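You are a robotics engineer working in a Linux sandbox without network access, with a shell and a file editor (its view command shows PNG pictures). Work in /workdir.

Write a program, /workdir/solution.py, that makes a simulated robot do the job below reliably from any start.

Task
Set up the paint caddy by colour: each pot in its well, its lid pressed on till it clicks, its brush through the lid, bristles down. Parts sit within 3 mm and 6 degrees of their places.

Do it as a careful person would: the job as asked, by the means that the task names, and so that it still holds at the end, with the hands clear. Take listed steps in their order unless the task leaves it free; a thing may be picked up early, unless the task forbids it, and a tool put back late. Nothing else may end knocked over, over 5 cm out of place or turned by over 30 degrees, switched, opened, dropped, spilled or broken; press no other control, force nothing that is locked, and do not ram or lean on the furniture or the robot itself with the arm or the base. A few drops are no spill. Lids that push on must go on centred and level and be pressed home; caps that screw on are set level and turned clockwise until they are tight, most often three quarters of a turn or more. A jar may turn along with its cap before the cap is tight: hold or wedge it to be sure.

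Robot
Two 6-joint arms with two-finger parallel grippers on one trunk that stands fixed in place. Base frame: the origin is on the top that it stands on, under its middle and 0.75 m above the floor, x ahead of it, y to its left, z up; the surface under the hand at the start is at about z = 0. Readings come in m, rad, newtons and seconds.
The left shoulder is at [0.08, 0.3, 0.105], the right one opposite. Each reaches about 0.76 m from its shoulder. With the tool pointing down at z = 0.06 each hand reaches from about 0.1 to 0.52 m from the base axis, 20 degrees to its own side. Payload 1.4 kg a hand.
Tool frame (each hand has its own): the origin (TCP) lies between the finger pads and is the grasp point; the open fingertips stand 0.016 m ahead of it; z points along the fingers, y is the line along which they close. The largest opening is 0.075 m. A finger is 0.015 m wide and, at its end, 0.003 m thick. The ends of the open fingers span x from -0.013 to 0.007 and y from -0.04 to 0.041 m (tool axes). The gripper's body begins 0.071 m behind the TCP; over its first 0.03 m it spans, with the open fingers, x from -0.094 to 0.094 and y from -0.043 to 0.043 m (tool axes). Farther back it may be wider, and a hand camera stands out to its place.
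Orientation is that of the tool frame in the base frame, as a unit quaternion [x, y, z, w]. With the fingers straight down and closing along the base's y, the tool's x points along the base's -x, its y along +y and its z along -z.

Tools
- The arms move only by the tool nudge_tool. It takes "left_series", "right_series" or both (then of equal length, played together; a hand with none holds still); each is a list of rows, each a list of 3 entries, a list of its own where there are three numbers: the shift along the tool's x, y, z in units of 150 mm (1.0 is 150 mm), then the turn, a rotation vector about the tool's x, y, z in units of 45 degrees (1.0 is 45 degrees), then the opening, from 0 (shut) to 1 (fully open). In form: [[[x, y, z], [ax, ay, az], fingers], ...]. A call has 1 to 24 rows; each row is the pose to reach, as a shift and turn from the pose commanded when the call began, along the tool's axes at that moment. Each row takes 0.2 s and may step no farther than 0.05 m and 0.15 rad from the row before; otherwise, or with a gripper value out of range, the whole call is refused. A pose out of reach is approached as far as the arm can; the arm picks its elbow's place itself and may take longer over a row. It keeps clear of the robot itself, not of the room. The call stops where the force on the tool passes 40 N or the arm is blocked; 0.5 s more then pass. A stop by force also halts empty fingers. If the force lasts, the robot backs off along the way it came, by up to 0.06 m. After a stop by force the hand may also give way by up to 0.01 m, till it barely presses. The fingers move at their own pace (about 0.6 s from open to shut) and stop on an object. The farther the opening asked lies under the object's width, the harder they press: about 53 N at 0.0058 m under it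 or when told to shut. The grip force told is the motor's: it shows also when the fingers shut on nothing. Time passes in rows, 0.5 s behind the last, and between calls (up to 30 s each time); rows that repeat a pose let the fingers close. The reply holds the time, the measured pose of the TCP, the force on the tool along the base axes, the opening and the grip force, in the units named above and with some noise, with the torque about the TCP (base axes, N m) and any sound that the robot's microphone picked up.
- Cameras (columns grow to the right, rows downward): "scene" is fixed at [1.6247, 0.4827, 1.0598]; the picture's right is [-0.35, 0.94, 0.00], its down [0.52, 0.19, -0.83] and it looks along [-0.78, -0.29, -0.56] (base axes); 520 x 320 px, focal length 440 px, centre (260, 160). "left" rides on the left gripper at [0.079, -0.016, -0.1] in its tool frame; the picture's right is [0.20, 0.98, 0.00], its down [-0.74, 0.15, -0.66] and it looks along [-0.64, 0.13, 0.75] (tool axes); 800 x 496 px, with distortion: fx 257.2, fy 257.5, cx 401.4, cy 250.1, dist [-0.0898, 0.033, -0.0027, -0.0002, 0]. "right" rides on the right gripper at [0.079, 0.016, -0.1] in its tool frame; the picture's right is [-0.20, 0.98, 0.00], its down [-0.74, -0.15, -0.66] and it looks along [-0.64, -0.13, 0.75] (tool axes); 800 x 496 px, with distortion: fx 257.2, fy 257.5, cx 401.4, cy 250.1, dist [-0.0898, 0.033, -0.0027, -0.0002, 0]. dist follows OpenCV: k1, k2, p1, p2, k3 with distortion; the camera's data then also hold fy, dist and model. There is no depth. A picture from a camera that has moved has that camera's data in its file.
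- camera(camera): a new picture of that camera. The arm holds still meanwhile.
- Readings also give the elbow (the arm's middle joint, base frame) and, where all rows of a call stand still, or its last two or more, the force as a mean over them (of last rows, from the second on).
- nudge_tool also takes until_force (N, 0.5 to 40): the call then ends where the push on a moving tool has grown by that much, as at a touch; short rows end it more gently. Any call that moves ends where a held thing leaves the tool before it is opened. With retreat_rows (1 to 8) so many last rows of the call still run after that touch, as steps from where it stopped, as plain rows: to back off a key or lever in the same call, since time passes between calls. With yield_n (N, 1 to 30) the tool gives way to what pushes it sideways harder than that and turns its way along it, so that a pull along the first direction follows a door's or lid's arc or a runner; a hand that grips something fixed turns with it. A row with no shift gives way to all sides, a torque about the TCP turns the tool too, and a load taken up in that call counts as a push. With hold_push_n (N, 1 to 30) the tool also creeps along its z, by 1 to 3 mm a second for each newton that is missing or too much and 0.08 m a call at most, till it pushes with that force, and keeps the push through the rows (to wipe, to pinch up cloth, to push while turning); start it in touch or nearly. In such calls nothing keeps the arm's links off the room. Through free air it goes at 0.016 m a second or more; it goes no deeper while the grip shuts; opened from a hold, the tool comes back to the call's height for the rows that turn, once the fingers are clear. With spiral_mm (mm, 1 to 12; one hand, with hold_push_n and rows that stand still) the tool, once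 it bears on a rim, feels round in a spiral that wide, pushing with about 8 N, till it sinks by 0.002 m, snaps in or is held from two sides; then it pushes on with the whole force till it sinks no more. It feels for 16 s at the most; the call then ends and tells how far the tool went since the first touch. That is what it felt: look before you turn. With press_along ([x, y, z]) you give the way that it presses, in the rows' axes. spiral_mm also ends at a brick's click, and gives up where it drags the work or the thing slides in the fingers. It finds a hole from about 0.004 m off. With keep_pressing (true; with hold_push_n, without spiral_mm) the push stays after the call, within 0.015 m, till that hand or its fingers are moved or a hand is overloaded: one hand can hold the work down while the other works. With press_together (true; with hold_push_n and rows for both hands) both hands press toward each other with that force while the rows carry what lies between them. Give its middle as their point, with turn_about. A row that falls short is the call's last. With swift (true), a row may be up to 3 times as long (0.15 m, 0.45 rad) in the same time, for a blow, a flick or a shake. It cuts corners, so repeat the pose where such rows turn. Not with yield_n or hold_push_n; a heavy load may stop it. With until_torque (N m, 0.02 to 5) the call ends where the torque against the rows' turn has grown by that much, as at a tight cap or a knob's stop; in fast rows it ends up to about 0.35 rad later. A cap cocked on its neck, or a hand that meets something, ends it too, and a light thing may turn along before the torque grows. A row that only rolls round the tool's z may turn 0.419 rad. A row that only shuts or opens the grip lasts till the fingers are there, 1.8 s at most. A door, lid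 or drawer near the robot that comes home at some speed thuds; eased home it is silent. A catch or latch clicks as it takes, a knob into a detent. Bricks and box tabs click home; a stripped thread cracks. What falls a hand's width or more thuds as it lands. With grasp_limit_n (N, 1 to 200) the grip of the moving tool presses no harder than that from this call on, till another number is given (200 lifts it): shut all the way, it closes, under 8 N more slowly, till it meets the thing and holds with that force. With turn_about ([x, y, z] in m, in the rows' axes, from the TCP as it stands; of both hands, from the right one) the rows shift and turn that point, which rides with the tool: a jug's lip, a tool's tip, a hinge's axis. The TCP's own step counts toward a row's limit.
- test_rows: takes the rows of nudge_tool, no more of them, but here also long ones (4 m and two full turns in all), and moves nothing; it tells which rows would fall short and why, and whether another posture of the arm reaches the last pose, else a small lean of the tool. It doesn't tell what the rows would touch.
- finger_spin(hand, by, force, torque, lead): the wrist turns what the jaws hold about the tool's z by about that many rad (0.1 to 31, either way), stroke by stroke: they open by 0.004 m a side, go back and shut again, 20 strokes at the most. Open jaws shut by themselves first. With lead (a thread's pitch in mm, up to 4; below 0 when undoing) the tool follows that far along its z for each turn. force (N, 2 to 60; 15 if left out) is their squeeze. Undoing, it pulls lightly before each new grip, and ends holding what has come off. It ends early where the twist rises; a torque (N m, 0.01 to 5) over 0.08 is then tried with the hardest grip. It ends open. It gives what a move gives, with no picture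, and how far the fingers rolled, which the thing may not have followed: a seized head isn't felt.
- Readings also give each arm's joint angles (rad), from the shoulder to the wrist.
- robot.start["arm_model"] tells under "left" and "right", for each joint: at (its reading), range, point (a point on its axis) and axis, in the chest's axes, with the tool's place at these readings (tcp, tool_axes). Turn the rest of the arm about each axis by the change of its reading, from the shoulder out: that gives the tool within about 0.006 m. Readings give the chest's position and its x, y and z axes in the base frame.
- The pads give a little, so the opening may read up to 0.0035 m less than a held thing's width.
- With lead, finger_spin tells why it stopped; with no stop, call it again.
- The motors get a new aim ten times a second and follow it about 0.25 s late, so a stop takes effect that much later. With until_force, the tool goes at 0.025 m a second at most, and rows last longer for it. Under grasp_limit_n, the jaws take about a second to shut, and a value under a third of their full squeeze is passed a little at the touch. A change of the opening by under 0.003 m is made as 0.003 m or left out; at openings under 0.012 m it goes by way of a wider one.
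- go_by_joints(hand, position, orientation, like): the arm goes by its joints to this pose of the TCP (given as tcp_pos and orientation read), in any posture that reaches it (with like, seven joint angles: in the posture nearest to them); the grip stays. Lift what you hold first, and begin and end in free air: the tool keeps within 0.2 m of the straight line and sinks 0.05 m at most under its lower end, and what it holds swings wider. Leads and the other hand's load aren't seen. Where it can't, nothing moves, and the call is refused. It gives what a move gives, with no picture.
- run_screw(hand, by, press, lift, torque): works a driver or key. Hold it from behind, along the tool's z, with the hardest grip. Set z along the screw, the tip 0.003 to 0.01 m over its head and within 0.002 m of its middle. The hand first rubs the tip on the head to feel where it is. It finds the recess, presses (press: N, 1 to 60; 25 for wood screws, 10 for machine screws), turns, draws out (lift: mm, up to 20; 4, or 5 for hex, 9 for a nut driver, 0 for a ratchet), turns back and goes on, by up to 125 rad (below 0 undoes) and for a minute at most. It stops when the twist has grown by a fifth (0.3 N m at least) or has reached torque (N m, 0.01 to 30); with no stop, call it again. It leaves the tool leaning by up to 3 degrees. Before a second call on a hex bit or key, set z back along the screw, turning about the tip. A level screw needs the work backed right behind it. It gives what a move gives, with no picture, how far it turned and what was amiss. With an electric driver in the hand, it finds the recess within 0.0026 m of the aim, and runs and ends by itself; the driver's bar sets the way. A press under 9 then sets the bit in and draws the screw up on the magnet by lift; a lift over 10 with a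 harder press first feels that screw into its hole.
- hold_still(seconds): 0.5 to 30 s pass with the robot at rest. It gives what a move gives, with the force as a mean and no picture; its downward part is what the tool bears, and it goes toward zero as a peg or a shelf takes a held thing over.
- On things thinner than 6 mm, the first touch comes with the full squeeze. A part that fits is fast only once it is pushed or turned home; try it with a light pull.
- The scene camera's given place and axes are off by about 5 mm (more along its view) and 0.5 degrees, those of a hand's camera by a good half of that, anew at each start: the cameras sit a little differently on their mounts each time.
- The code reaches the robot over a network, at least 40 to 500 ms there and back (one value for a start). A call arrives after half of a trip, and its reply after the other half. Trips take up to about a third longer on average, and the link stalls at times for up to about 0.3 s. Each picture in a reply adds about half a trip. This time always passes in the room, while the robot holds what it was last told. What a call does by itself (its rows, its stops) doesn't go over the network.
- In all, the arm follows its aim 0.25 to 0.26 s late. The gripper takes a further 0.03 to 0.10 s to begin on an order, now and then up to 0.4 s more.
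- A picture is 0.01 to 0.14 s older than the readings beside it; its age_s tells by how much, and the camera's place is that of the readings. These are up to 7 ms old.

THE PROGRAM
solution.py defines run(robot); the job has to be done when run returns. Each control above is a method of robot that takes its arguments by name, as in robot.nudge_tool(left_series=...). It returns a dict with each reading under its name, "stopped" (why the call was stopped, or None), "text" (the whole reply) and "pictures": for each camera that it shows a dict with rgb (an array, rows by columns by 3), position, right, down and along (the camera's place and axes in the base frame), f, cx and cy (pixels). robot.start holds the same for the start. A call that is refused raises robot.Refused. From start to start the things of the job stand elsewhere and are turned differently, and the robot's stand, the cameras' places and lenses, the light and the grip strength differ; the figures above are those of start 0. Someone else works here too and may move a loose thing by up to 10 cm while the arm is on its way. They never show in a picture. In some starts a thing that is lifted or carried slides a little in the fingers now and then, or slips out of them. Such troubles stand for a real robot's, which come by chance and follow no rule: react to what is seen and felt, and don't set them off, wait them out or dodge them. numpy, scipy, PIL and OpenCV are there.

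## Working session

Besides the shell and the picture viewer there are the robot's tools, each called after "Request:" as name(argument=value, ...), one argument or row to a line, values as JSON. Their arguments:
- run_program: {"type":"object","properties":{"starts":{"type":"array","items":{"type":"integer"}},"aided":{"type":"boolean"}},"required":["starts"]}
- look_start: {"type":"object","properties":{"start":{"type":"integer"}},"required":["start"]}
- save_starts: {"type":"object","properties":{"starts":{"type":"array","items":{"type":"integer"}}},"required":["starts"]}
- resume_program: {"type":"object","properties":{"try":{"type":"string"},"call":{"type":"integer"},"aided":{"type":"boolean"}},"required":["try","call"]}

Start 0 reads:
time: 0.0
left_tcp_pos: [0.3988, 0.2943, 0.1195]
left_orientation: [-0.001, 1.0, -0.005, -0.003]
left_ft_force: [-0.1, -0.7, 0.3]
left_torque: [-0.05, 0.01, -0.01]
left_finger_gap: 0.0751
left_grasp_force: 0.0
left_joint angles: [0.009, 0.44, 0.0, 1.309, 1.396, 1.56, 0.012]
left_elbow: [0.1921, 0.2992, 0.344]
right_tcp_pos: [0.3994, -0.295, 0.1205]
right_orientation: [0.004, 1.0, 0.004, -0.009]
right_ft_force: [-0.2, 0.7, 0.1]
right_torque: [0.0, -0.02, 0.02]
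right_finger_gap: 0.0751
right_grasp_force: 0.1
right_joint angles: [0.009, 0.456, 0.0, 1.285, 1.419, 1.562, 0.016]
right_elbow: [0.1959, -0.2991, 0.3421]
chest position: [0.0, -0.0, 0.105]
chest axes: [[1.0, 0.0, 0.0], [0.0, 1.0, 0.0], [0.0, 0.0, 1.0]]
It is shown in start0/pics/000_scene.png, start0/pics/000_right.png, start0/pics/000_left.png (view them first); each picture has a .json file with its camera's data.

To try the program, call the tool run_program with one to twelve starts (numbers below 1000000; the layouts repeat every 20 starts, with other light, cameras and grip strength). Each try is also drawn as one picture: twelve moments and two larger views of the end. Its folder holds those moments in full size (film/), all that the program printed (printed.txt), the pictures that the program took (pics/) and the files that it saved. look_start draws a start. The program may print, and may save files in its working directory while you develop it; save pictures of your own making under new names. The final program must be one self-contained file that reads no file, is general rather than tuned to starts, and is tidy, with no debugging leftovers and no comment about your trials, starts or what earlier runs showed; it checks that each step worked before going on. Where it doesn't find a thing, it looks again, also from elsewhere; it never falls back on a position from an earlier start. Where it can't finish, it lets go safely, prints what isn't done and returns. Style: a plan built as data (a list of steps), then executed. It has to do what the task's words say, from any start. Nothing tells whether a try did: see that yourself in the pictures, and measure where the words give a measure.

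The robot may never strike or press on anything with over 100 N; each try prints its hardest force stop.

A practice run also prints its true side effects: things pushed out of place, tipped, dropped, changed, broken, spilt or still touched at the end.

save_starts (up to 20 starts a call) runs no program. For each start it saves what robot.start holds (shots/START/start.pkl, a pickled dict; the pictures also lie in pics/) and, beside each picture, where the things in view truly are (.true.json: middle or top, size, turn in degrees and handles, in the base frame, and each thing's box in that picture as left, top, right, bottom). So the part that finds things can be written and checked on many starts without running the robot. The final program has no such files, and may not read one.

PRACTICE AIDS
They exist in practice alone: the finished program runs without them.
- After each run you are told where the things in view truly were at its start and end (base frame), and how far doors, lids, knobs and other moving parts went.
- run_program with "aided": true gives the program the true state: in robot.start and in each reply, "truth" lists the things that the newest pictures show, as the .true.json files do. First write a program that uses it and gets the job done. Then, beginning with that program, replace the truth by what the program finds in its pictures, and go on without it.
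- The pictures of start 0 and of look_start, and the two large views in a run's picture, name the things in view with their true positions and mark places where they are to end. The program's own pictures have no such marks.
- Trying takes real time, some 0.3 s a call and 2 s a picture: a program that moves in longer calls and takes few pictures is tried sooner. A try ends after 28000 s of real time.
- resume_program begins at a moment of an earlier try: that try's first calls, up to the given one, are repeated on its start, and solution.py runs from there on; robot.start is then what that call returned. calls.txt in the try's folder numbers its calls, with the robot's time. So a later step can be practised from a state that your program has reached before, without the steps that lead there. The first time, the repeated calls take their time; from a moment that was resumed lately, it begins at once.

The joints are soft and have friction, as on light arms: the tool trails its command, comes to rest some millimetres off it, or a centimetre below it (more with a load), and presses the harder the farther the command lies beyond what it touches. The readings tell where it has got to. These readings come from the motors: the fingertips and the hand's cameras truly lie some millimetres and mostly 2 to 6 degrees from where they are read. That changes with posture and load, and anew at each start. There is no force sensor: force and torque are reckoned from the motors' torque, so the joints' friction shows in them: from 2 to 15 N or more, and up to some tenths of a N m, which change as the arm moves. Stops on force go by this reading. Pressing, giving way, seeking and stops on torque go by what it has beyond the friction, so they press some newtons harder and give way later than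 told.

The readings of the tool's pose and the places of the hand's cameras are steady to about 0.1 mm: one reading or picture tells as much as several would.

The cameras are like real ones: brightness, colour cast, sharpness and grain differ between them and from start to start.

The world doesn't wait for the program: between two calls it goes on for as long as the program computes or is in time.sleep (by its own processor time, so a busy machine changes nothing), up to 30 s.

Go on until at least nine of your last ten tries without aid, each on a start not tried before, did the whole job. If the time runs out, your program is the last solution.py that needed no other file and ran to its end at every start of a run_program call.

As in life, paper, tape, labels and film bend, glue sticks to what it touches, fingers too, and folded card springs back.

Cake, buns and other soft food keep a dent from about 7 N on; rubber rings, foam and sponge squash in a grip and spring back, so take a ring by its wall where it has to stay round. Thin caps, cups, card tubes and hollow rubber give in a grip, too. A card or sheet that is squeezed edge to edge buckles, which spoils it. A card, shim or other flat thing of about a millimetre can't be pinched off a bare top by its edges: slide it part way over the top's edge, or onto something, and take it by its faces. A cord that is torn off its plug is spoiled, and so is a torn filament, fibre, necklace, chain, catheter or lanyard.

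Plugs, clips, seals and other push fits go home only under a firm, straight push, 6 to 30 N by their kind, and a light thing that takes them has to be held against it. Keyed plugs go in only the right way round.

```bash
cd /workdir; ls -laR . | head -50; for f in start0/pics/*.json; do echo $f; cat $f; echo; done; nproc; python3 -c "import numpy, scipy, cv2, PIL; print(numpy.__version__, scipy.__version__, cv2.__version__, PIL.__version__)"; python3 --version
```

```text
.:
total 16
drwxr-xr-x  4 agent agent 4096 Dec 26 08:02 .
drwxr-xr-x 22 root  root  4096 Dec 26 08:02 ..
drwxr-xr-x  2 agent agent 4096 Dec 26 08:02 pics
drwxr-xr-x  3 agent agent 4096 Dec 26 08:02 start0

./pics:
total 8
drwxr-xr-x 2 agent agent 4096 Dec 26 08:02 .
drwxr-xr-x 4 agent agent 4096 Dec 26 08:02 ..

./start0:
total 12
drwxr-xr-x 3 agent agent 4096 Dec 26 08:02 .
drwxr-xr-x 4 agent agent 4096 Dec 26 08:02 ..
drwxr-xr-x 2 agent agent 4096 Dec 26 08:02 pics

./start0/pics:
total 1308
drwxr-xr-x 2 agent agent   4096 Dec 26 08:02 .
drwxr-xr-x 3 agent agent   4096 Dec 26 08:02 ..
-rw-r--r-- 1 agent agent    275 Jan  1  1970 000_left.json
-rw-r--r-- 1 agent agent 471905 Jan  1  1970 000_left.png
-rw-r--r-- 1 agent agent    276 Jan  1  1970 000_right.json
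-rw-r--r-- 1 agent agent 504518 Jan  1  1970 000_right.png
-rw-r--r-- 1 agent agent    198 Jan  1  1970 000_scene.json
-rw-r--r-- 1 agent agent 332023 Jan  1  1970 000_scene.png
start0/pics/000_left.json
{"position": [0.32, 0.2786, 0.2192], "right": [-0.2045, 0.9788, -0.0092], "down": [0.7415, 0.161, 0.6514], "along": [0.6391, 0.1264, -0.7587], "f": 257.2, "cx": 401.4, "cy": 250.1, "fy": 257.5, "dist": [-0.0898, 0.033, -0.0027, -0.0002, 0], "model": "radial", "age_s": 0.056}
start0/pics/000_right.json
{"position": [0.3227, -0.2789, 0.2225], "right": [0.2099, 0.9777, 0.0051], "down": [0.7486, -0.1641, 0.6424], "along": [0.629, -0.131, -0.7663], "f": 257.2, "cx": 401.4, "cy": 250.1, "fy": 257.5, "dist": [-0.0898, 0.033, -0.0027, -0.0002, 0], "model": "radial", "age_s": 0.03}
start0/pics/000_scene.json
{"position": [1.6247, 0.4827, 1.0598], "right": [-0.3507, 0.9365, 0.0], "down": [0.5204, 0.1949, -0.8314], "along": [-0.7786, -0.2916, -0.5557], "f": 439.6, "cx": 260.0, "cy": 160.0, "age_s": 0.054}
2
2.3.5 1.16.1 4.12.0 12.3.0
Python 3.13.15
```

View /workdir/start0/pics/000_scene.png

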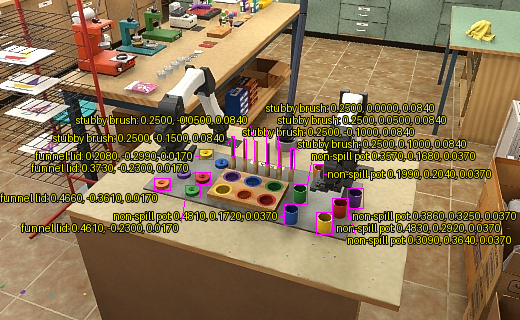

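View /workdir/start0/pics/000_left.png

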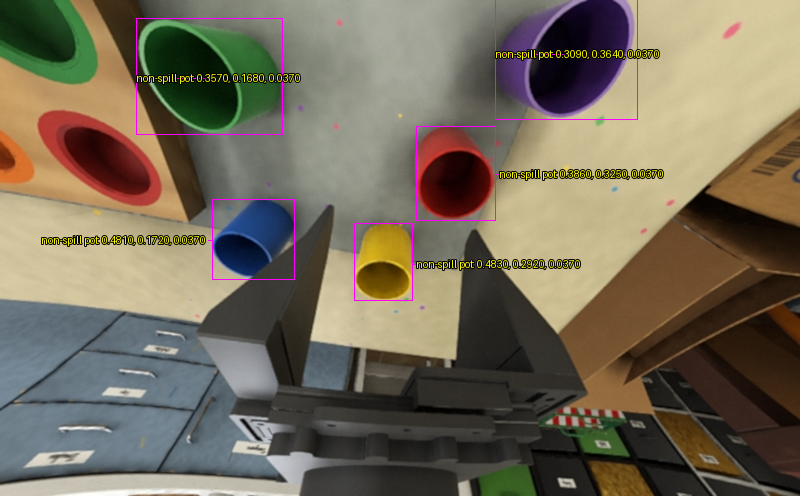

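View /workdir/start0/pics/000_right.png

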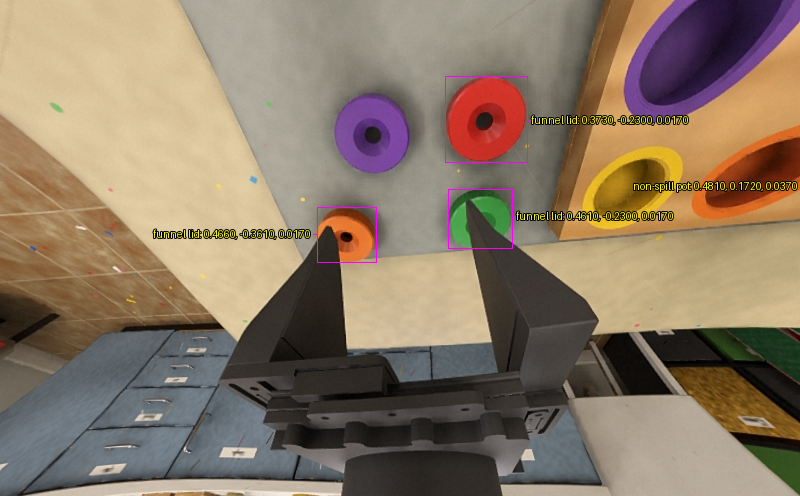

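Request:
save_starts(
  starts=[0,1,2,3,4,5,6,7,8,9,10,11,12,13,14,15,16,17,18,19],
)

```text
shots/0: start.pkl, pics/000_scene.true.json, pics/000_right.true.json, pics/000_left.true.json
shots/1: start.pkl, pics/000_scene.true.json, pics/000_right.true.json, pics/000_left.true.json
shots/2: start.pkl, pics/000_scene.true.json, pics/000_right.true.json, pics/000_left.true.json
shots/3: start.pkl, pics/000_scene.true.json, pics/000_right.true.json, pics/000_left.true.json
shots/4: start.pkl, pics/000_scene.true.json, pics/000_right.true.json, pics/000_left.true.json
shots/5: start.pkl, pics/000_scene.true.json, pics/000_right.true.json, pics/000_left.true.json
shots/6: start.pkl, pics/000_scene.true.json, pics/000_right.true.json, pics/000_left.true.json
shots/7: start.pkl, pics/000_scene.true.json, pics/000_right.true.json, pics/000_left.true.json
shots/8: start.pkl, pics/000_scene.true.json, pics/000_right.true.json, pics/000_left.true.json
shots/9: start.pkl, pics/000_scene.true.json, pics/000_right.true.json, pics/000_left.true.json
shots/10: start.pkl, pics/000_scene.true.json, pics/000_right.true.json, pics/000_left.true.json
shots/11: start.pkl, pics/000_scene.true.json, pics/000_right.true.json, pics/000_left.true.json
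shots/12: start.pkl, pics/000_scene.true.json, pics/000_right.true.json, pics/000_left.true.json
shots/13: start.pkl, pics/000_scene.true.json, pics/000_right.true.json, pics/000_left.true.json
shots/14: start.pkl, pics/000_scene.true.json, pics/000_right.true.json, pics/000_left.true.json
shots/15: start.pkl, pics/000_scene.true.json, pics/000_right.true.json, pics/000_left.true.json
shots/16: start.pkl, pics/000_scene.true.json, pics/000_right.true.json, pics/000_left.true.json
shots/17: start.pkl, pics/000_scene.true.json, pics/000_right.true.json, pics/000_left.true.json
shots/18: start.pkl, pics/000_scene.true.json, pics/000_right.true.json, pics/000_left.true.json
shots/19: start.pkl, pics/000_scene.true.json, pics/000_right.true.json, pics/000_left.true.json
```

```bash
cd /workdir; ls -R shots/0; cat shots/0/pics/000_scene.true.json; echo; python3 -c "
import pickle
s=pickle.load(open('shots/0/start.pkl','rb'))
for k,v in s.items():
    if k=='pictures':
        for c,p in v.items(): print(c,{a:(b.shape if a=='rgb' else b) for a,b in p.items()})
    else: print(k,repr(v))
"
```

```text
shots/0:
pics
start.pkl

shots/0/pics:
000_left.json
000_left.png
000_left.true.json
000_right.json
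000_right.png
000_right.true.json
000_scene.json
000_scene.png
000_scene.true.json
{"time_s": 0.0, "things": [{"name": "non-spill pot", "centre": [0.386, 0.325, 0.037], "size": [0.05, 0.05, 0.056], "yaw": -76.0, "tilt": 0, "foot_top_z": [0.009, 0.065], "box": [332, 198, 348, 219]}, {"name": "stubby brush", "centre": [0.25, -0.1, 0.084], "size": [0.011, 0.011, 0.15], "yaw": 0.0, "tilt": 0, "foot_top_z": [0.009, 0.159], "box": [243, 139, 246, 159]}, {"name": "non-spill pot", "centre": [0.199, 0.204, 0.037], "size": [0.05, 0.05, 0.056], "yaw": -172.0, "tilt": 0, "foot_top_z": [0.009, 0.065], "box": [313, 164, 323, 179]}, {"name": "stubby brush", "centre": [0.25, 0.05, 0.084], "size": [0.011, 0.011, 0.15], "yaw": 0.0, "tilt": 0, "foot_top_z": [0.009, 0.159], "box": [278, 146, 281, 166]}, {"name": "non-spill pot", "centre": [0.483, 0.292, 0.037], "size": [0.05, 0.05, 0.056], "yaw": -147.0, "tilt": 0, "foot_top_z": [0.009, 0.065], "box": [316, 212, 332, 234]}, {"name": "stubby brush", "centre": [0.25, -0.05, 0.084], "size": [0.011, 0.011, 0.15], "yaw": 0.0, "tilt": 0, "foot_top_z": [0.009, 0.159], "box": [254, 141, 257, 161]}, {"name": "non-spill pot", "centre": [0.357, 0.168, 0.037], "size": [0.05, 0.05, 0.056], "yaw": 119.0, "tilt": 0, "foot_top_z": [0.009, 0.065], "box": [293, 184, 307, 204]}, {"name": "stubby brush", "centre": [0.25, -0.15, 0.084], "size": [0.011, 0.011, 0.15], "yaw": 0.0, "tilt": 0, "foot_top_z": [0.009, 0.159], "box": [231, 136, 234, 156]}, {"name": "non-spill pot", "centre": [0.481, 0.172, 0.037], "size": [0.05, 0.05, 0.056], "yaw": 15.0, "tilt": 0, "foot_top_z": [0.009, 0.065], "box": [284, 204, 299, 225]}, {"name": "stubby brush", "centre": [0.25, 0.1, 0.084], "size": [0.011, 0.011, 0.15], "yaw": 0.0, "tilt": 0, "foot_top_z": [0.009, 0.159], "box": [290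, 148, 294, 169]}, {"name": "non-spill pot", "centre": [0.309, 0.364, 0.037], "size": [0.05, 0.05, 0.056], "yaw": 2.0, "tilt": 0, "foot_top_z": [0.009, 0.065], "box": [347, 188, 363, 208]}, {"name": "stubby brush", "centre": [0.25, 0.0, 0.084], "size": [0.011, 0.011, 0.15], "yaw": 0.0, "tilt": 0, "foot_top_z": [0.009, 0.159], "box": [266, 143, 269, 164]}, {"name": "funnel lid", "centre": [0.373, -0.23, 0.017], "size": [0.057, 0.057, 0.016], "yaw": 0.0, "tilt": 0, "foot_top_z": [0.009, 0.026], "box": [195, 172, 210, 184]}, {"name": "funnel lid", "centre": [0.466, -0.361, 0.017], "size": [0.057, 0.057, 0.016], "yaw": 45.0, "tilt": 0, "foot_top_z": [0.009, 0.026], "box": [154, 178, 170, 190]}, {"name": "funnel lid", "centre": [0.208, -0.299, 0.017], "size": [0.057, 0.057, 0.016], "yaw": 116.0, "tilt": 0, "foot_top_z": [0.009, 0.026], "box": [199, 149, 213, 159]}, {"name": "funnel lid", "centre": [0.461, -0.23, 0.017], "size": [0.057, 0.057, 0.016], "yaw": 0.0, "tilt": 0, "foot_top_z": [0.009, 0.026], "box": [185, 185, 200, 197]}]}
stopped None
text 'time: 0.0\nleft_tcp_pos: [0.3988, 0.2943, 0.1195]\nleft_orientation: [-0.001, 1.0, -0.005, -0.003]\nleft_ft_force: [-0.1, -0.7, 0.3]\nleft_torque: [-0.05, 0.01, -0.01]\nleft_finger_gap: 0.0751\nleft_grasp_force: 0.0\nleft_joint angles: [0.009, 0.44, 0.0, 1.309, 1.396, 1.56, 0.012]\nleft_elbow: [0.1921, 0.2992, 0.344]\nright_tcp_pos: [0.3994, -0.295, 0.1205]\nright_orientation: [0.004, 1.0, 0.004, -0.009]\nright_ft_force: [-0.2, 0.7, 0.1]\nright_torque: [0.0, -0.02, 0.02]\nright_finger_gap: 0.0751\nright_grasp_force: 0.1\nright_joint angles: [0.009, 0.456, 0.0, 1.285, 1.419, 1.562, 0.016]\nright_elbow: [0.1959, -0.2991, 0.3421]\nchest position: [0.0, -0.0, 0.105]\nchest axes: [[1.0, 0.0, 0.0], [0.0, 1.0, 0.0], [0.0, 0.0, 1.0]]'
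time 0.0
left_tcp_pos [0.3988, 0.2943, 0.1195]
left_orientation [-0.001, 1.0, -0.005, -0.003]
left_ft_force [-0.1, -0.7, 0.3]
left_torque [-0.05, 0.01, -0.01]
left_finger_gap 0.0751
left_grasp_force 0.0
left_joint angles [0.009, 0.44, 0.0, 1.309, 1.396, 1.56, 0.012]
left_elbow [0.1921, 0.2992, 0.344]
right_tcp_pos [0.3994, -0.295, 0.1205]
right_orientation [0.004, 1.0, 0.004, -0.009]
right_ft_force [-0.2, 0.7, 0.1]
right_torque [0.0, -0.02, 0.02]
right_finger_gap 0.0751
right_grasp_force 0.1
right_joint angles [0.009, 0.456, 0.0, 1.285, 1.419, 1.562, 0.016]
right_elbow [0.1959, -0.2991, 0.3421]
chest position [0.0, -0.0, 0.105]
chest axes [[1.0, 0.0, 0.0], [0.0, 1.0, 0.0], [0.0, 0.0, 1.0]]
scene {'position': array([1.6247, 0.4827, 1.0598]), 'right': array([-0.3507,  0.9365,  0.    ]), 'down': array([ 0.5204,  0.1949, -0.8314]), 'along': array([-0.7786, -0.2916, -0.5557]), 'f': 439.6, 'cx': 260.0, 'cy': 160.0, 'age_s': 0.054, 'rgb': (320, 520, 3)}
right {'position': array([ 0.3227, -0.2789,  0.2225]), 'right': array([0.2099, 0.9777, 0.0051]), 'down': array([ 0.7486, -0.1641,  0.6424]), 'along': array([ 0.629 , -0.131 , -0.7663]), 'f': 257.2, 'cx': 401.4, 'cy': 250.1, 'fy': 257.5, 'dist': array([-0.0898,  0.033 , -0.0027, -0.0002,  0.    ]), 'model': 'radial', 'age_s': 0.03, 'rgb': (496, 800, 3)}
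left {'position': array([0.32  , 0.2786, 0.2192]), 'right': array([-0.2045,  0.9788, -0.0092]), 'down': array([0.7415, 0.161 , 0.6514]), 'along': array([ 0.6391,  0.1264, -0.7587]), 'f': 257.2, 'cx': 401.4, 'cy': 250.1, 'fy': 257.5, 'dist': array([-0.0898,  0.033 , -0.0027, -0.0002,  0.    ]), 'model': 'radial', 'age_s': 0.056, 'rgb': (496, 800, 3)}
arm_model {'left': {'at': [0.00942, 0.43947, 0.0, 1.3097, 1.39679, 1.55963, 0.01152], 'range': [[-2.58309, 3.01942], [-1.53589, 2.05949], [0.0, 0.0], [0.03491, 3.05433], [-1.53589, 1.53589], [0.03491, 3.10669], [-2.05949, 2.05949]], 'point': [[0.06, 0.3, -0.0409], [0.08, 0.2998, 0.0], [0.08, 0.2998, 0.0], [0.1923, 0.2987, 0.2389], [0.4441, 0.2964, 0.2545], [0.4833, 0.296, 0.1803], [0.4436, 0.296, 0.1452]], 'axis': [[0.0, 0.0, -1.0], [0.0094, 1.0, 0.0], [0.0, 0.0, 0.0], [0.0094, 1.0, 0.0], [0.0094, 1.0, 0.0], [0.9999, -0.0094, -0.0044], [0.0045, 0.0111, 0.9999]], 'slides': [False, False, False, False, False, False, False], 'tcp': [0.399, 0.2944, 0.0144], 'tool_axes': [[-1.0, -0.002, 0.0045], [-0.0021, 0.9999, -0.0111], [-0.0045, -0.0111, -0.9999]]}, 'right': {'at': [0.0089, 0.45518, 0.0, 1.28421, 1.41913, 1.56242, 0.01553], 'range': [[-2.58309, 3.01942], [-1.53589, 2.05949], [0.0, 0.0], [0.03491, 3.05433], [-1.53589, 1.53589], [0.03491, 3.10669], [-2.05949, 2.05949]], 'point': [[0.06, -0.3, -0.0409], [0.08, -0.2998, 0.0], [0.08, -0.2998, 0.0], [0.196, -0.2988, 0.2372], [0.4476, -0.2966, 0.2552], [0.4859, -0.2962, 0.1806], [0.4458, -0.2963, 0.1459]], 'axis': [[0.0, 0.0, 1.0], [-0.0088, 1.0, 0.0], [0.0, 0.0, 0.0], [-0.0088, 1.0, 0.0], [-0.0088, 1.0, 0.0], [-0.9998, -0.0088, 0.0168], [-0.0168, 0.0082, -0.9998]], 'slides': [False, False, False, False, False, False, False], 'tcp': [0.3996, -0.2949, 0.0157], 'tool_axes': [[-0.9998,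 0.0066, 0.0169], [0.0068, 0.9999, 0.0081], [-0.0168, 0.0082, -0.9998]]}}
```

```bash
cd /workdir; cat > mont.py <<'E'
import pickle, numpy as np, cv2, json
ims=[]
for s in range(20):
    st=pickle.load(open(f'shots/{s}/start.pkl','rb'))
    p=st['pictures']['scene']
    im=np.ascontiguousarray(p['rgb'][:,:,::-1])
    cv2.putText(im,str(s),(5,20),0,0.7,(0,0,255),2)
    ims.append(im)
    print(s,np.round(p['position'],2),p['f'],p['rgb'].shape, st['left_tcp_pos'], st['right_tcp_pos'], st['pictures']['left']['f'])
for k in range(2):
    cv2.imwrite(f'm_scene{k}.png',np.vstack([np.hstack(ims[k*10+i*3:k*10+i*3+3]) for i in range(3)]))
E
python3 mont.py; python3 - <<'E'
import json
for s in range(20):
    d={}
    for c in ['scene','left','right']:
        for t in json.load(open(f'/workdir/shots/{s}/pics/000_{c}.true.json'))['things']:
            d[(t['name'],tuple(t['centre']))]=t
    print('---',s)
    for n in sorted(set(k[0] for k in d)):
        print(' ',n,[k[1] for k in d if k[0]==n], set(tuple(t['size']) for k,t in d.items() if k[0]==n))
E
```

```text
0 [1.62 0.48 1.06] 439.6 (320, 520, 3) [0.3988, 0.2943, 0.1195] [0.3994, -0.295, 0.1205] 257.2
1 [-0.43 -0.58  1.03] 439.6 (320, 520, 3) [0.3976, 0.2956, 0.1169] [0.3888, -0.2205, 0.1227] 257.2
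2 [ 1.07 -0.51  0.97] 439.6 (320, 520, 3) [0.3969, 0.2945, 0.1153] [0.3988, -0.2945, 0.1204] 257.2
3 [-0.31 -0.49  0.71] 411.8 (320, 520, 3) [0.398, 0.2953, 0.1172] [0.398, -0.2946, 0.1217] 257.2
4 [-0.26  0.55  0.69] 434.0 (320, 520, 3) [0.3924, 0.2942, 0.1171] [0.3984, -0.2952, 0.1194] 257.2
5 [ 1.6  -0.01  1.25] 439.6 (320, 520, 3) [0.3973, 0.2952, 0.117] [0.3983, -0.2945, 0.1224] 257.2
6 [ 1.06 -0.22  0.69] 430.2 (320, 520, 3) [0.3946, 0.2942, 0.1194] [0.3861, -0.2213, 0.1242] 257.2
7 [0.96 0.31 0.67] 430.3 (320, 520, 3) [0.398, 0.2944, 0.1171] [0.3877, -0.2201, 0.1226] 257.2
8 [-0.48 -0.66  0.89] 439.6 (320, 520, 3) [0.3979, 0.2944, 0.1219] [0.3853, -0.2205, 0.1279] 257.2
9 [1.18 0.27 1.02] 439.6 (320, 520, 3) [0.398, 0.2948, 0.117] [0.3976, -0.2952, 0.1219] 257.2
10 [0.88 0.13 0.86] 439.6 (320, 520, 3) [0.3972, 0.2947, 0.1089] [0.3989, -0.2951, 0.1236] 257.2
11 [0.93 0.36 0.7 ] 376.5 (320, 520, 3) [0.3994, 0.2944, 0.1183] [0.3985, -0.2951, 0.1222] 257.2
12 [0.98 0.24 0.66] 439.2 (320, 520, 3) [0.3975, 0.2949, 0.116] [0.398, -0.2951, 0.1212] 257.2
13 [-0.57 -1.03  1.27] 439.6 (320, 520, 3) [0.398, 0.2946, 0.117] [0.3983, -0.2951, 0.1224] 257.2
14 [ 1.08 -0.27  0.62] 439.6 (320, 520, 3) [0.398, 0.2951, 0.1168] [0.3982, -0.2948, 0.1219] 257.2
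15 [ 0.99 -0.36  0.72] 422.0 (320, 520, 3) [0.3981, 0.2948, 0.1169] [0.3992, -0.2947, 0.1219] 257.2
16 [1.4  0.6  1.23] 439.6 (320, 520, 3) [0.3988, 0.2943, 0.1144] [0.3985, -0.295, 0.121] 257.2
17 [1.03 0.04 0.71] 439.6 (320, 520, 3) [0.3994, 0.2958, 0.1171] [0.3861, -0.2211, 0.1238] 257.2
18 [0.92 0.6  1.05] 427.5 (320, 520, 3) [0.3092, 0.2955, 0.118] [0.3988, -0.295, 0.1202] 257.2
19 [0.97 0.32 0.63] 439.6 (320, 520, 3) [0.3974, 0.2939, 0.1176] [0.3878, -0.2203, 0.1231] 257.2
--- 0
  funnel lid [(0.373, -0.23, 0.017), (0.466, -0.361, 0.017), (0.208, -0.299, 0.017), (0.461, -0.23, 0.017)] {(0.057, 0.057, 0.016)}
  non-spill pot [(0.386, 0.325, 0.037), (0.199, 0.204, 0.037), (0.483, 0.292, 0.037), (0.357, 0.168, 0.037), (0.481, 0.172, 0.037), (0.309, 0.364, 0.037)] {(0.05, 0.05, 0.056)}
  stubby brush [(0.25, -0.1, 0.084), (0.25, 0.05, 0.084), (0.25, -0.05, 0.084), (0.25, -0.15, 0.084), (0.25, 0.1, 0.084), (0.25, 0.0, 0.084)] {(0.011, 0.011, 0.15)}
--- 1
  funnel lid [(0.36, -0.259, 0.017), (0.512, -0.436, 0.016), (0.253, -0.439, 0.017), (0.461, -0.28, 0.017), (0.285, -0.28, 0.017)] {(0.057, 0.057, 0.016)}
  non-spill pot [(0.373, 0.215, 0.037), (0.285, 0.13, 0.037), (0.46, 0.225, 0.037), (0.351, 0.125, 0.037), (0.494, 0.12, 0.037), (0.294, 0.237, 0.037)] {(0.05, 0.05, 0.056)}
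  stubby brush [(0.25, -0.15, 0.084), (0.25, 0.0, 0.084), (0.25, -0.1, 0.084), (0.25, 0.05, 0.084), (0.25, -0.05, 0.084)] {(0.011, 0.011, 0.15)}
--- 2
  funnel lid [(0.373, -0.18, 0.017), (0.461, -0.265, 0.017), (0.232, -0.274, 0.017), (0.476, -0.173, 0.017)] {(0.057, 0.057, 0.016)}
  non-spill pot [(0.396, 0.298, 0.037), (0.285, 0.23, 0.037), (0.436, 0.389, 0.037), (0.373, 0.23, 0.037), (0.469, 0.205, 0.037), (0.208, 0.312, 0.037)] {(0.05, 0.05, 0.056)}
  stubby brush [(0.25, -0.05, 0.084), (0.25, 0.1, 0.084), (0.25, 0.0, 0.084), (0.25, -0.1, 0.084), (0.25, 0.15, 0.084), (0.25, 0.05, 0.084)] {(0.011, 0.011, 0.15)}
--- 3
  funnel lid [(0.372, -0.33, 0.017), (0.499, -0.419, 0.017), (0.258, -0.451, 0.017), (0.46, -0.33, 0.017), (0.285, -0.33, 0.017)] {(0.057, 0.057, 0.016)}
  non-spill pot [(0.383, 0.148, 0.037), (0.284, 0.08, 0.037), (0.501, 0.153, 0.037), (0.361, 0.065, 0.037), (0.459, 0.079, 0.037), (0.236, 0.162, 0.037)] {(0.05, 0.05, 0.056)}
  stubby brush [(0.247, -0.201, 0.084), (0.248, -0.051, 0.084), (0.248, -0.151, 0.084), (0.249, -0.001, 0.084), (0.248, -0.101, 0.084)] {(0.011, 0.011, 0.15)}
--- 4
  funnel lid [(0.373, -0.18, 0.017), (0.461, -0.265, 0.017), (0.2, -0.279, 0.017), (0.461, -0.18, 0.017)] {(0.057, 0.057, 0.016)}
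  non-spill pot [(0.363, 0.388, 0.037), (0.289, 0.297, 0.037), (0.468, 0.383, 0.037), (0.373, 0.23, 0.037), (0.447, 0.214, 0.037), (0.285, 0.414, 0.037)] {(0.05, 0.05, 0.056)}
  stubby brush [(0.25, -0.05, 0.084), (0.25, 0.1, 0.084), (0.25, 0.0, 0.084), (0.25, -0.1, 0.084), (0.25, 0.15, 0.084), (0.25, 0.05, 0.084)] {(0.011, 0.011, 0.15)}
--- 5
  funnel lid [(0.385, -0.367, 0.017), (0.495, -0.504, 0.017), (0.239, -0.515, 0.017), (0.46, -0.38, 0.017)] {(0.057, 0.057, 0.016)}
  non-spill pot [(0.301, 0.126, 0.037), (0.186, -0.021, 0.037), (0.46, 0.115, 0.037), (0.343, 0.003, 0.037), (0.46, 0.03, 0.037), (0.216, 0.163, 0.037)] {(0.05, 0.05, 0.056)}
  stubby brush [(0.249, -0.251, 0.084), (0.249, -0.101, 0.084), (0.249, -0.201, 0.084), (0.249, -0.3, 0.084), (0.249, -0.051, 0.084), (0.249, -0.15, 0.084)] {(0.011, 0.011, 0.15)}
--- 6
  funnel lid [(0.373, -0.28, 0.017), (0.503, -0.433, 0.017), (0.253, -0.351, 0.017), (0.461, -0.28, 0.017), (0.269, -0.262, 0.017)] {(0.057, 0.057, 0.016)}
  non-spill pot [(0.361, 0.212, 0.037), (0.313, 0.106, 0.037), (0.517, 0.226, 0.034), (0.389, 0.131, 0.037), (0.494, 0.135, 0.037), (0.23, 0.244, 0.037)] {(0.05, 0.05, 0.056)}
  stubby brush [(0.25, -0.15, 0.084), (0.25, 0.0, 0.084), (0.25, -0.1, 0.084), (0.25, 0.05, 0.084), (0.25, -0.05, 0.084)] {(0.011, 0.011, 0.15)}
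--- 7
  funnel lid [(0.373, -0.28, 0.017), (0.461, -0.365, 0.017), (0.183, -0.32, 0.017), (0.461, -0.28, 0.017)] {(0.057, 0.057, 0.016)}
  non-spill pot [(0.424, 0.314, 0.037), (0.267, 0.183, 0.037), (0.441, 0.203, 0.037), (0.373, 0.13, 0.037), (0.461, 0.13, 0.037), (0.301, 0.289, 0.037)] {(0.05, 0.05, 0.056)}
  stubby brush [(0.25, -0.15, 0.084), (0.25, 0.0, 0.084), (0.25, -0.1, 0.084), (0.25, -0.2, 0.084), (0.25, 0.05, 0.084), (0.25, -0.05, 0.084)] {(0.011, 0.011, 0.15)}
--- 8
  funnel lid [(0.373, -0.28, 0.017), (0.441, -0.4, 0.017), (0.224, -0.4, 0.017), (0.495, -0.271, 0.017), (0.263, -0.265, 0.017)] {(0.057, 0.057, 0.016)}
  non-spill pot [(0.373, 0.215, 0.037), (0.185, 0.181, 0.037), (0.431, 0.288, 0.037), (0.373, 0.13, 0.037), (0.461, 0.13, 0.037), (0.269, 0.235, 0.037)] {(0.05, 0.05, 0.056)}
  stubby brush [(0.25, -0.15, 0.084), (0.25, 0.0, 0.084), (0.25, -0.1, 0.084), (0.25, 0.05, 0.084), (0.25, -0.05, 0.084)] {(0.011, 0.011, 0.15)}
--- 9
  funnel lid [(0.373, -0.28, 0.017), (0.461, -0.365, 0.017), (0.185, -0.367, 0.017), (0.461, -0.28, 0.017)] {(0.057, 0.057, 0.016)}
  non-spill pot [(0.378, 0.262, 0.037), (0.212, 0.129, 0.037), (0.463, 0.312, 0.037), (0.357, 0.104, 0.037), (0.451, 0.108, 0.037), (0.236, 0.225, 0.037)] {(0.05, 0.05, 0.056)}
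  stubby brush [(0.25, -0.15, 0.084), (0.25, 0.0, 0.084), (0.25, -0.1, 0.084), (0.25, -0.2, 0.084), (0.25, 0.05, 0.084), (0.25, -0.05, 0.084)] {(0.011, 0.011, 0.15)}
--- 10
  funnel lid [(0.373, -0.18, 0.017), (0.495, -0.29, 0.017), (0.224, -0.325, 0.017), (0.461, -0.18, 0.017)] {(0.057, 0.057, 0.016)}
  non-spill pot [(0.373, 0.315, 0.037), (0.209, 0.287, 0.037), (0.446, 0.333, 0.037), (0.373, 0.23, 0.037), (0.461, 0.23, 0.037), (0.285, 0.315, 0.037)] {(0.05, 0.05, 0.056)}
  stubby brush [(0.25, -0.05, 0.084), (0.25, 0.1, 0.084), (0.25, 0.0, 0.084), (0.25, -0.1, 0.084), (0.25, 0.15, 0.084), (0.25, 0.05, 0.084)] {(0.011, 0.011, 0.15)}
--- 11
  funnel lid [(0.373, -0.28, 0.017), (0.473, -0.384, 0.017), (0.196, -0.343, 0.017), (0.461, -0.28, 0.017)] {(0.057, 0.057, 0.016)}
  non-spill pot [(0.417, 0.194, 0.037), (0.285, 0.13, 0.037), (0.516, 0.281, 0.035), (0.373, 0.13, 0.037), (0.461, 0.13, 0.037), (0.241, 0.218, 0.037)] {(0.05, 0.05, 0.056)}
  stubby brush [(0.25, -0.15, 0.084), (0.25, 0.0, 0.084), (0.25, -0.1, 0.084), (0.25, -0.2, 0.084), (0.25, 0.05, 0.084), (0.25, -0.05, 0.084)] {(0.011, 0.011, 0.15)}
--- 12
  funnel lid [(0.387, -0.207, 0.017), (0.418, -0.41, 0.017), (0.256, -0.388, 0.017), (0.461, -0.23, 0.017)] {(0.057, 0.057, 0.016)}
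  non-spill pot [(0.391, 0.265, 0.037), (0.207, 0.163, 0.037), (0.461, 0.265, 0.037), (0.373, 0.18, 0.037), (0.461, 0.18, 0.037), (0.233, 0.252, 0.037)] {(0.05, 0.05, 0.056)}
  stubby brush [(0.25, -0.1, 0.084), (0.25, 0.05, 0.084), (0.25, -0.05, 0.084), (0.25, -0.15, 0.084), (0.25, 0.1, 0.084), (0.25, 0.0, 0.084)] {(0.011, 0.011, 0.15)}
--- 13
  funnel lid [(0.372, -0.33, 0.017), (0.489, -0.443, 0.017), (0.211, -0.484, 0.017), (0.46, -0.33, 0.017), (0.284, -0.33, 0.017)] {(0.057, 0.057, 0.016)}
  non-spill pot [(0.32, 0.174, 0.037), (0.23, 0.057, 0.037), (0.446, 0.255, 0.037), (0.372, 0.079, 0.037), (0.487, 0.098, 0.037), (0.192, 0.164, 0.037)] {(0.05, 0.05, 0.056)}
  stubby brush [(0.248, -0.051, 0.084), (0.248, -0.151, 0.084), (0.247, -0.25, 0.084), (0.249, -0.001, 0.084), (0.248, -0.101, 0.084)] {(0.011, 0.011, 0.15)}
--- 14
  funnel lid [(0.373, -0.28, 0.017), (0.469, -0.388, 0.017), (0.247, -0.438, 0.017), (0.461, -0.28, 0.017)] {(0.057, 0.057, 0.016)}
  non-spill pot [(0.373, 0.215, 0.037), (0.209, 0.175, 0.037), (0.407, 0.306, 0.037), (0.373, 0.13, 0.037), (0.461, 0.13, 0.037), (0.298, 0.192, 0.037)] {(0.05, 0.05, 0.056)}
  stubby brush [(0.25, -0.15, 0.084), (0.25, 0.0, 0.084), (0.25, -0.1, 0.084), (0.25, -0.2, 0.084), (0.25, 0.05, 0.084), (0.25, -0.05, 0.084)] {(0.011, 0.011, 0.15)}
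--- 15
  funnel lid [(0.373, -0.28, 0.017), (0.443, -0.452, 0.017), (0.287, -0.43, 0.017), (0.461, -0.28, 0.017)] {(0.057, 0.057, 0.016)}
  non-spill pot [(0.373, 0.215, 0.037), (0.201, 0.094, 0.037), (0.484, 0.226, 0.037), (0.373, 0.146, 0.037), (0.477, 0.116, 0.037), (0.246, 0.251, 0.037)] {(0.05, 0.05, 0.056)}
  stubby brush [(0.25, -0.15, 0.084), (0.25, 0.0, 0.084), (0.25, -0.1, 0.084), (0.25, -0.2, 0.084), (0.25, 0.05, 0.084), (0.25, -0.05, 0.084)] {(0.011, 0.011, 0.15)}
--- 16
  funnel lid [(0.373, -0.28, 0.017), (0.455, -0.34, 0.017), (0.189, -0.359, 0.017), (0.471, -0.255, 0.017)] {(0.057, 0.057, 0.016)}
  non-spill pot [(0.427, 0.303, 0.037), (0.298, 0.131, 0.037), (0.461, 0.215, 0.037), (0.373, 0.13, 0.037), (0.461, 0.13, 0.037), (0.227, 0.269, 0.037)] {(0.05, 0.05, 0.056)}
  stubby brush [(0.25, -0.15, 0.084), (0.25, 0.0, 0.084), (0.25, -0.1, 0.084), (0.25, -0.2, 0.084), (0.25, 0.05, 0.084), (0.25, -0.05, 0.084)] {(0.011, 0.011, 0.15)}
--- 17
  funnel lid [(0.373, -0.28, 0.017), (0.496, -0.366, 0.017), (0.313, -0.45, 0.017), (0.461, -0.28, 0.017)] {(0.057, 0.057, 0.016)}
  non-spill pot [(0.335, 0.209, 0.037), (0.192, 0.131, 0.037), (0.46, 0.268, 0.037), (0.373, 0.13, 0.037), (0.461, 0.13, 0.037), (0.23, 0.238, 0.037)] {(0.05, 0.05, 0.056)}
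  stubby brush [(0.25, -0.15, 0.084), (0.25, 0.0, 0.084), (0.25, -0.1, 0.084), (0.25, -0.2, 0.084), (0.25, 0.05, 0.084), (0.25, -0.05, 0.084)] {(0.011, 0.011, 0.15)}
--- 18
  funnel lid [(0.277, 0.33, 0.017), (0.189, 0.415, 0.017), (0.347, 0.353, 0.017), (0.189, 0.33, 0.017)] {(0.057, 0.057, 0.016)}
  non-spill pot [(0.242, -0.188, 0.037), (0.371, -0.06, 0.037), (0.125, -0.157, 0.033), (0.277, -0.08, 0.037), (0.189, -0.08, 0.037), (0.316, -0.174, 0.037)] {(0.05, 0.05, 0.056)}
  stubby brush [(0.4, 0.2, 0.084), (0.4, 0.05, 0.084), (0.4, 0.15, 0.084), (0.4, 0.25, 0.084), (0.4, 0.0, 0.084), (0.4, 0.1, 0.084)] {(0.011, 0.011, 0.15)}
--- 19
  funnel lid [(0.373, -0.28, 0.017), (0.461, -0.365, 0.017), (0.23, -0.367, 0.017), (0.461, -0.28, 0.017)] {(0.057, 0.057, 0.016)}
  non-spill pot [(0.42, 0.304, 0.037), (0.214, 0.211, 0.037), (0.456, 0.235, 0.037), (0.373, 0.13, 0.037), (0.461, 0.13, 0.037), (0.341, 0.314, 0.037)] {(0.05, 0.05, 0.056)}
  stubby brush [(0.25, -0.15, 0.084), (0.25, 0.0, 0.084), (0.25, -0.1, 0.084), (0.25, -0.2, 0.084), (0.25, 0.05, 0.084), (0.25, -0.05, 0.084)] {(0.011, 0.011, 0.15)}
```

View /workdir/m_scene0.png

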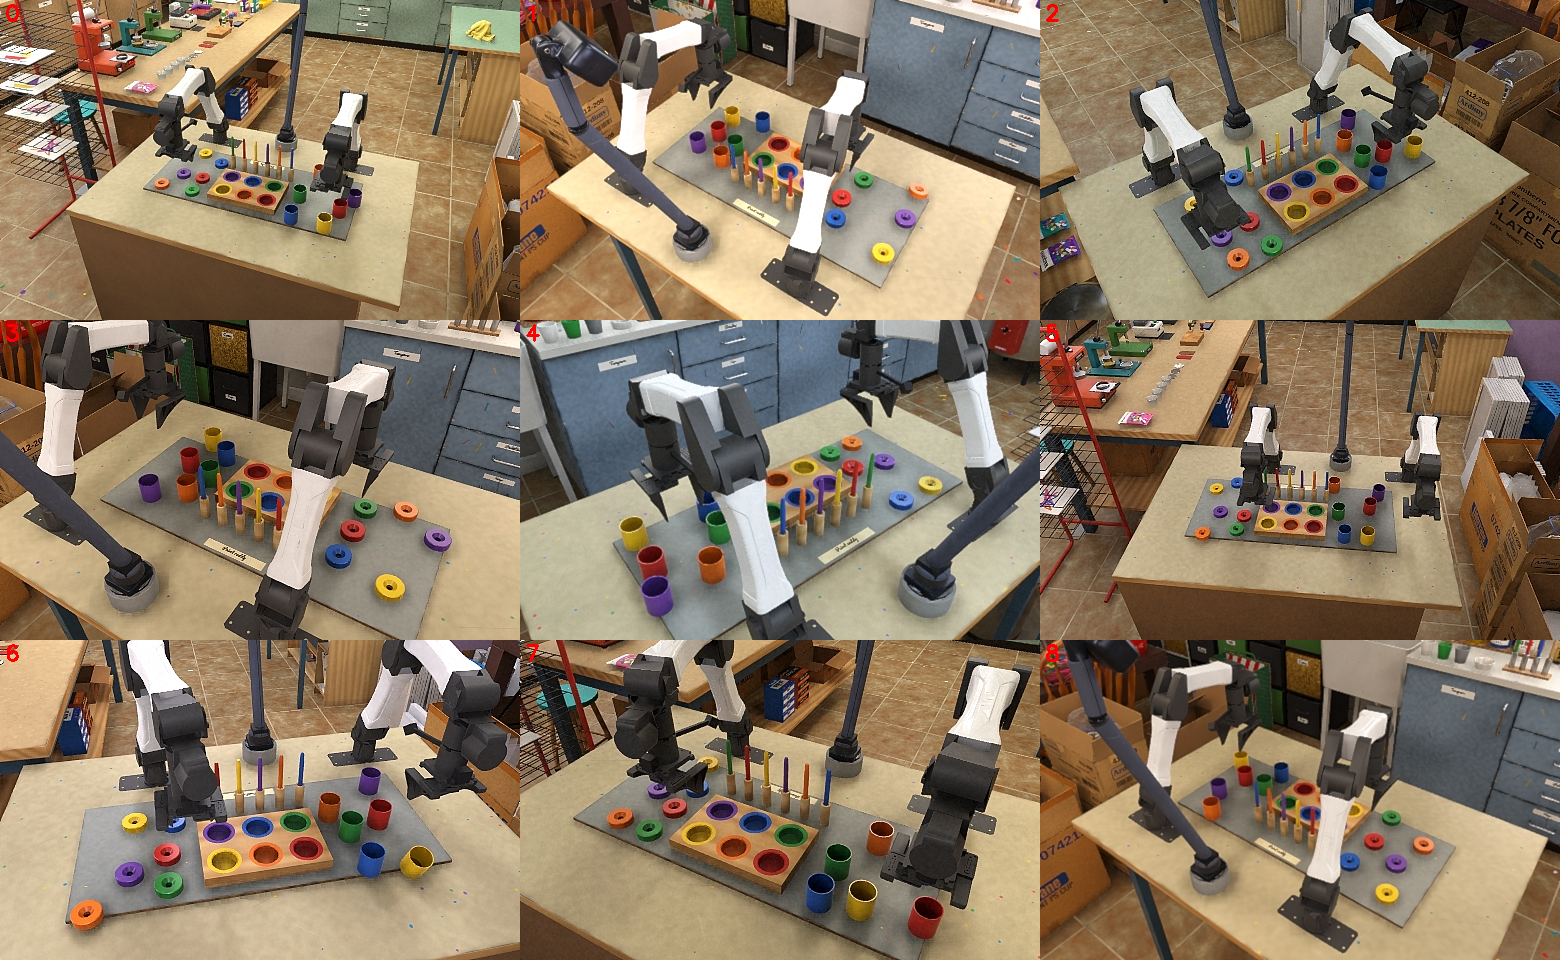

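```bash
cd /workdir; python3 - <<'E'
import pickle, numpy as np, cv2
ims=[]
for s in range(9,20):
    st=pickle.load(open(f'shots/{s}/start.pkl','rb'))
    im=np.ascontiguousarray(st['pictures']['scene']['rgb'][:,:,::-1])
    cv2.putText(im,str(s),(5,20),0,0.7,(0,0,255),2)
    ims.append(im)
ims.append(ims[0]*0)
cv2.imwrite('m_scene1.png',np.vstack([np.hstack(ims[i*3:i*3+3]) for i in range(4)]))
st=pickle.load(open(f'shots/7/start.pkl','rb'))
cv2.imwrite('z7.png',cv2.resize(st['pictures']['scene']['rgb'][60:320,40:480,::-1],None,fx=3.5,fy=3.5,interpolation=cv2.INTER_CUBIC))
E
```

```text
(no output)
```

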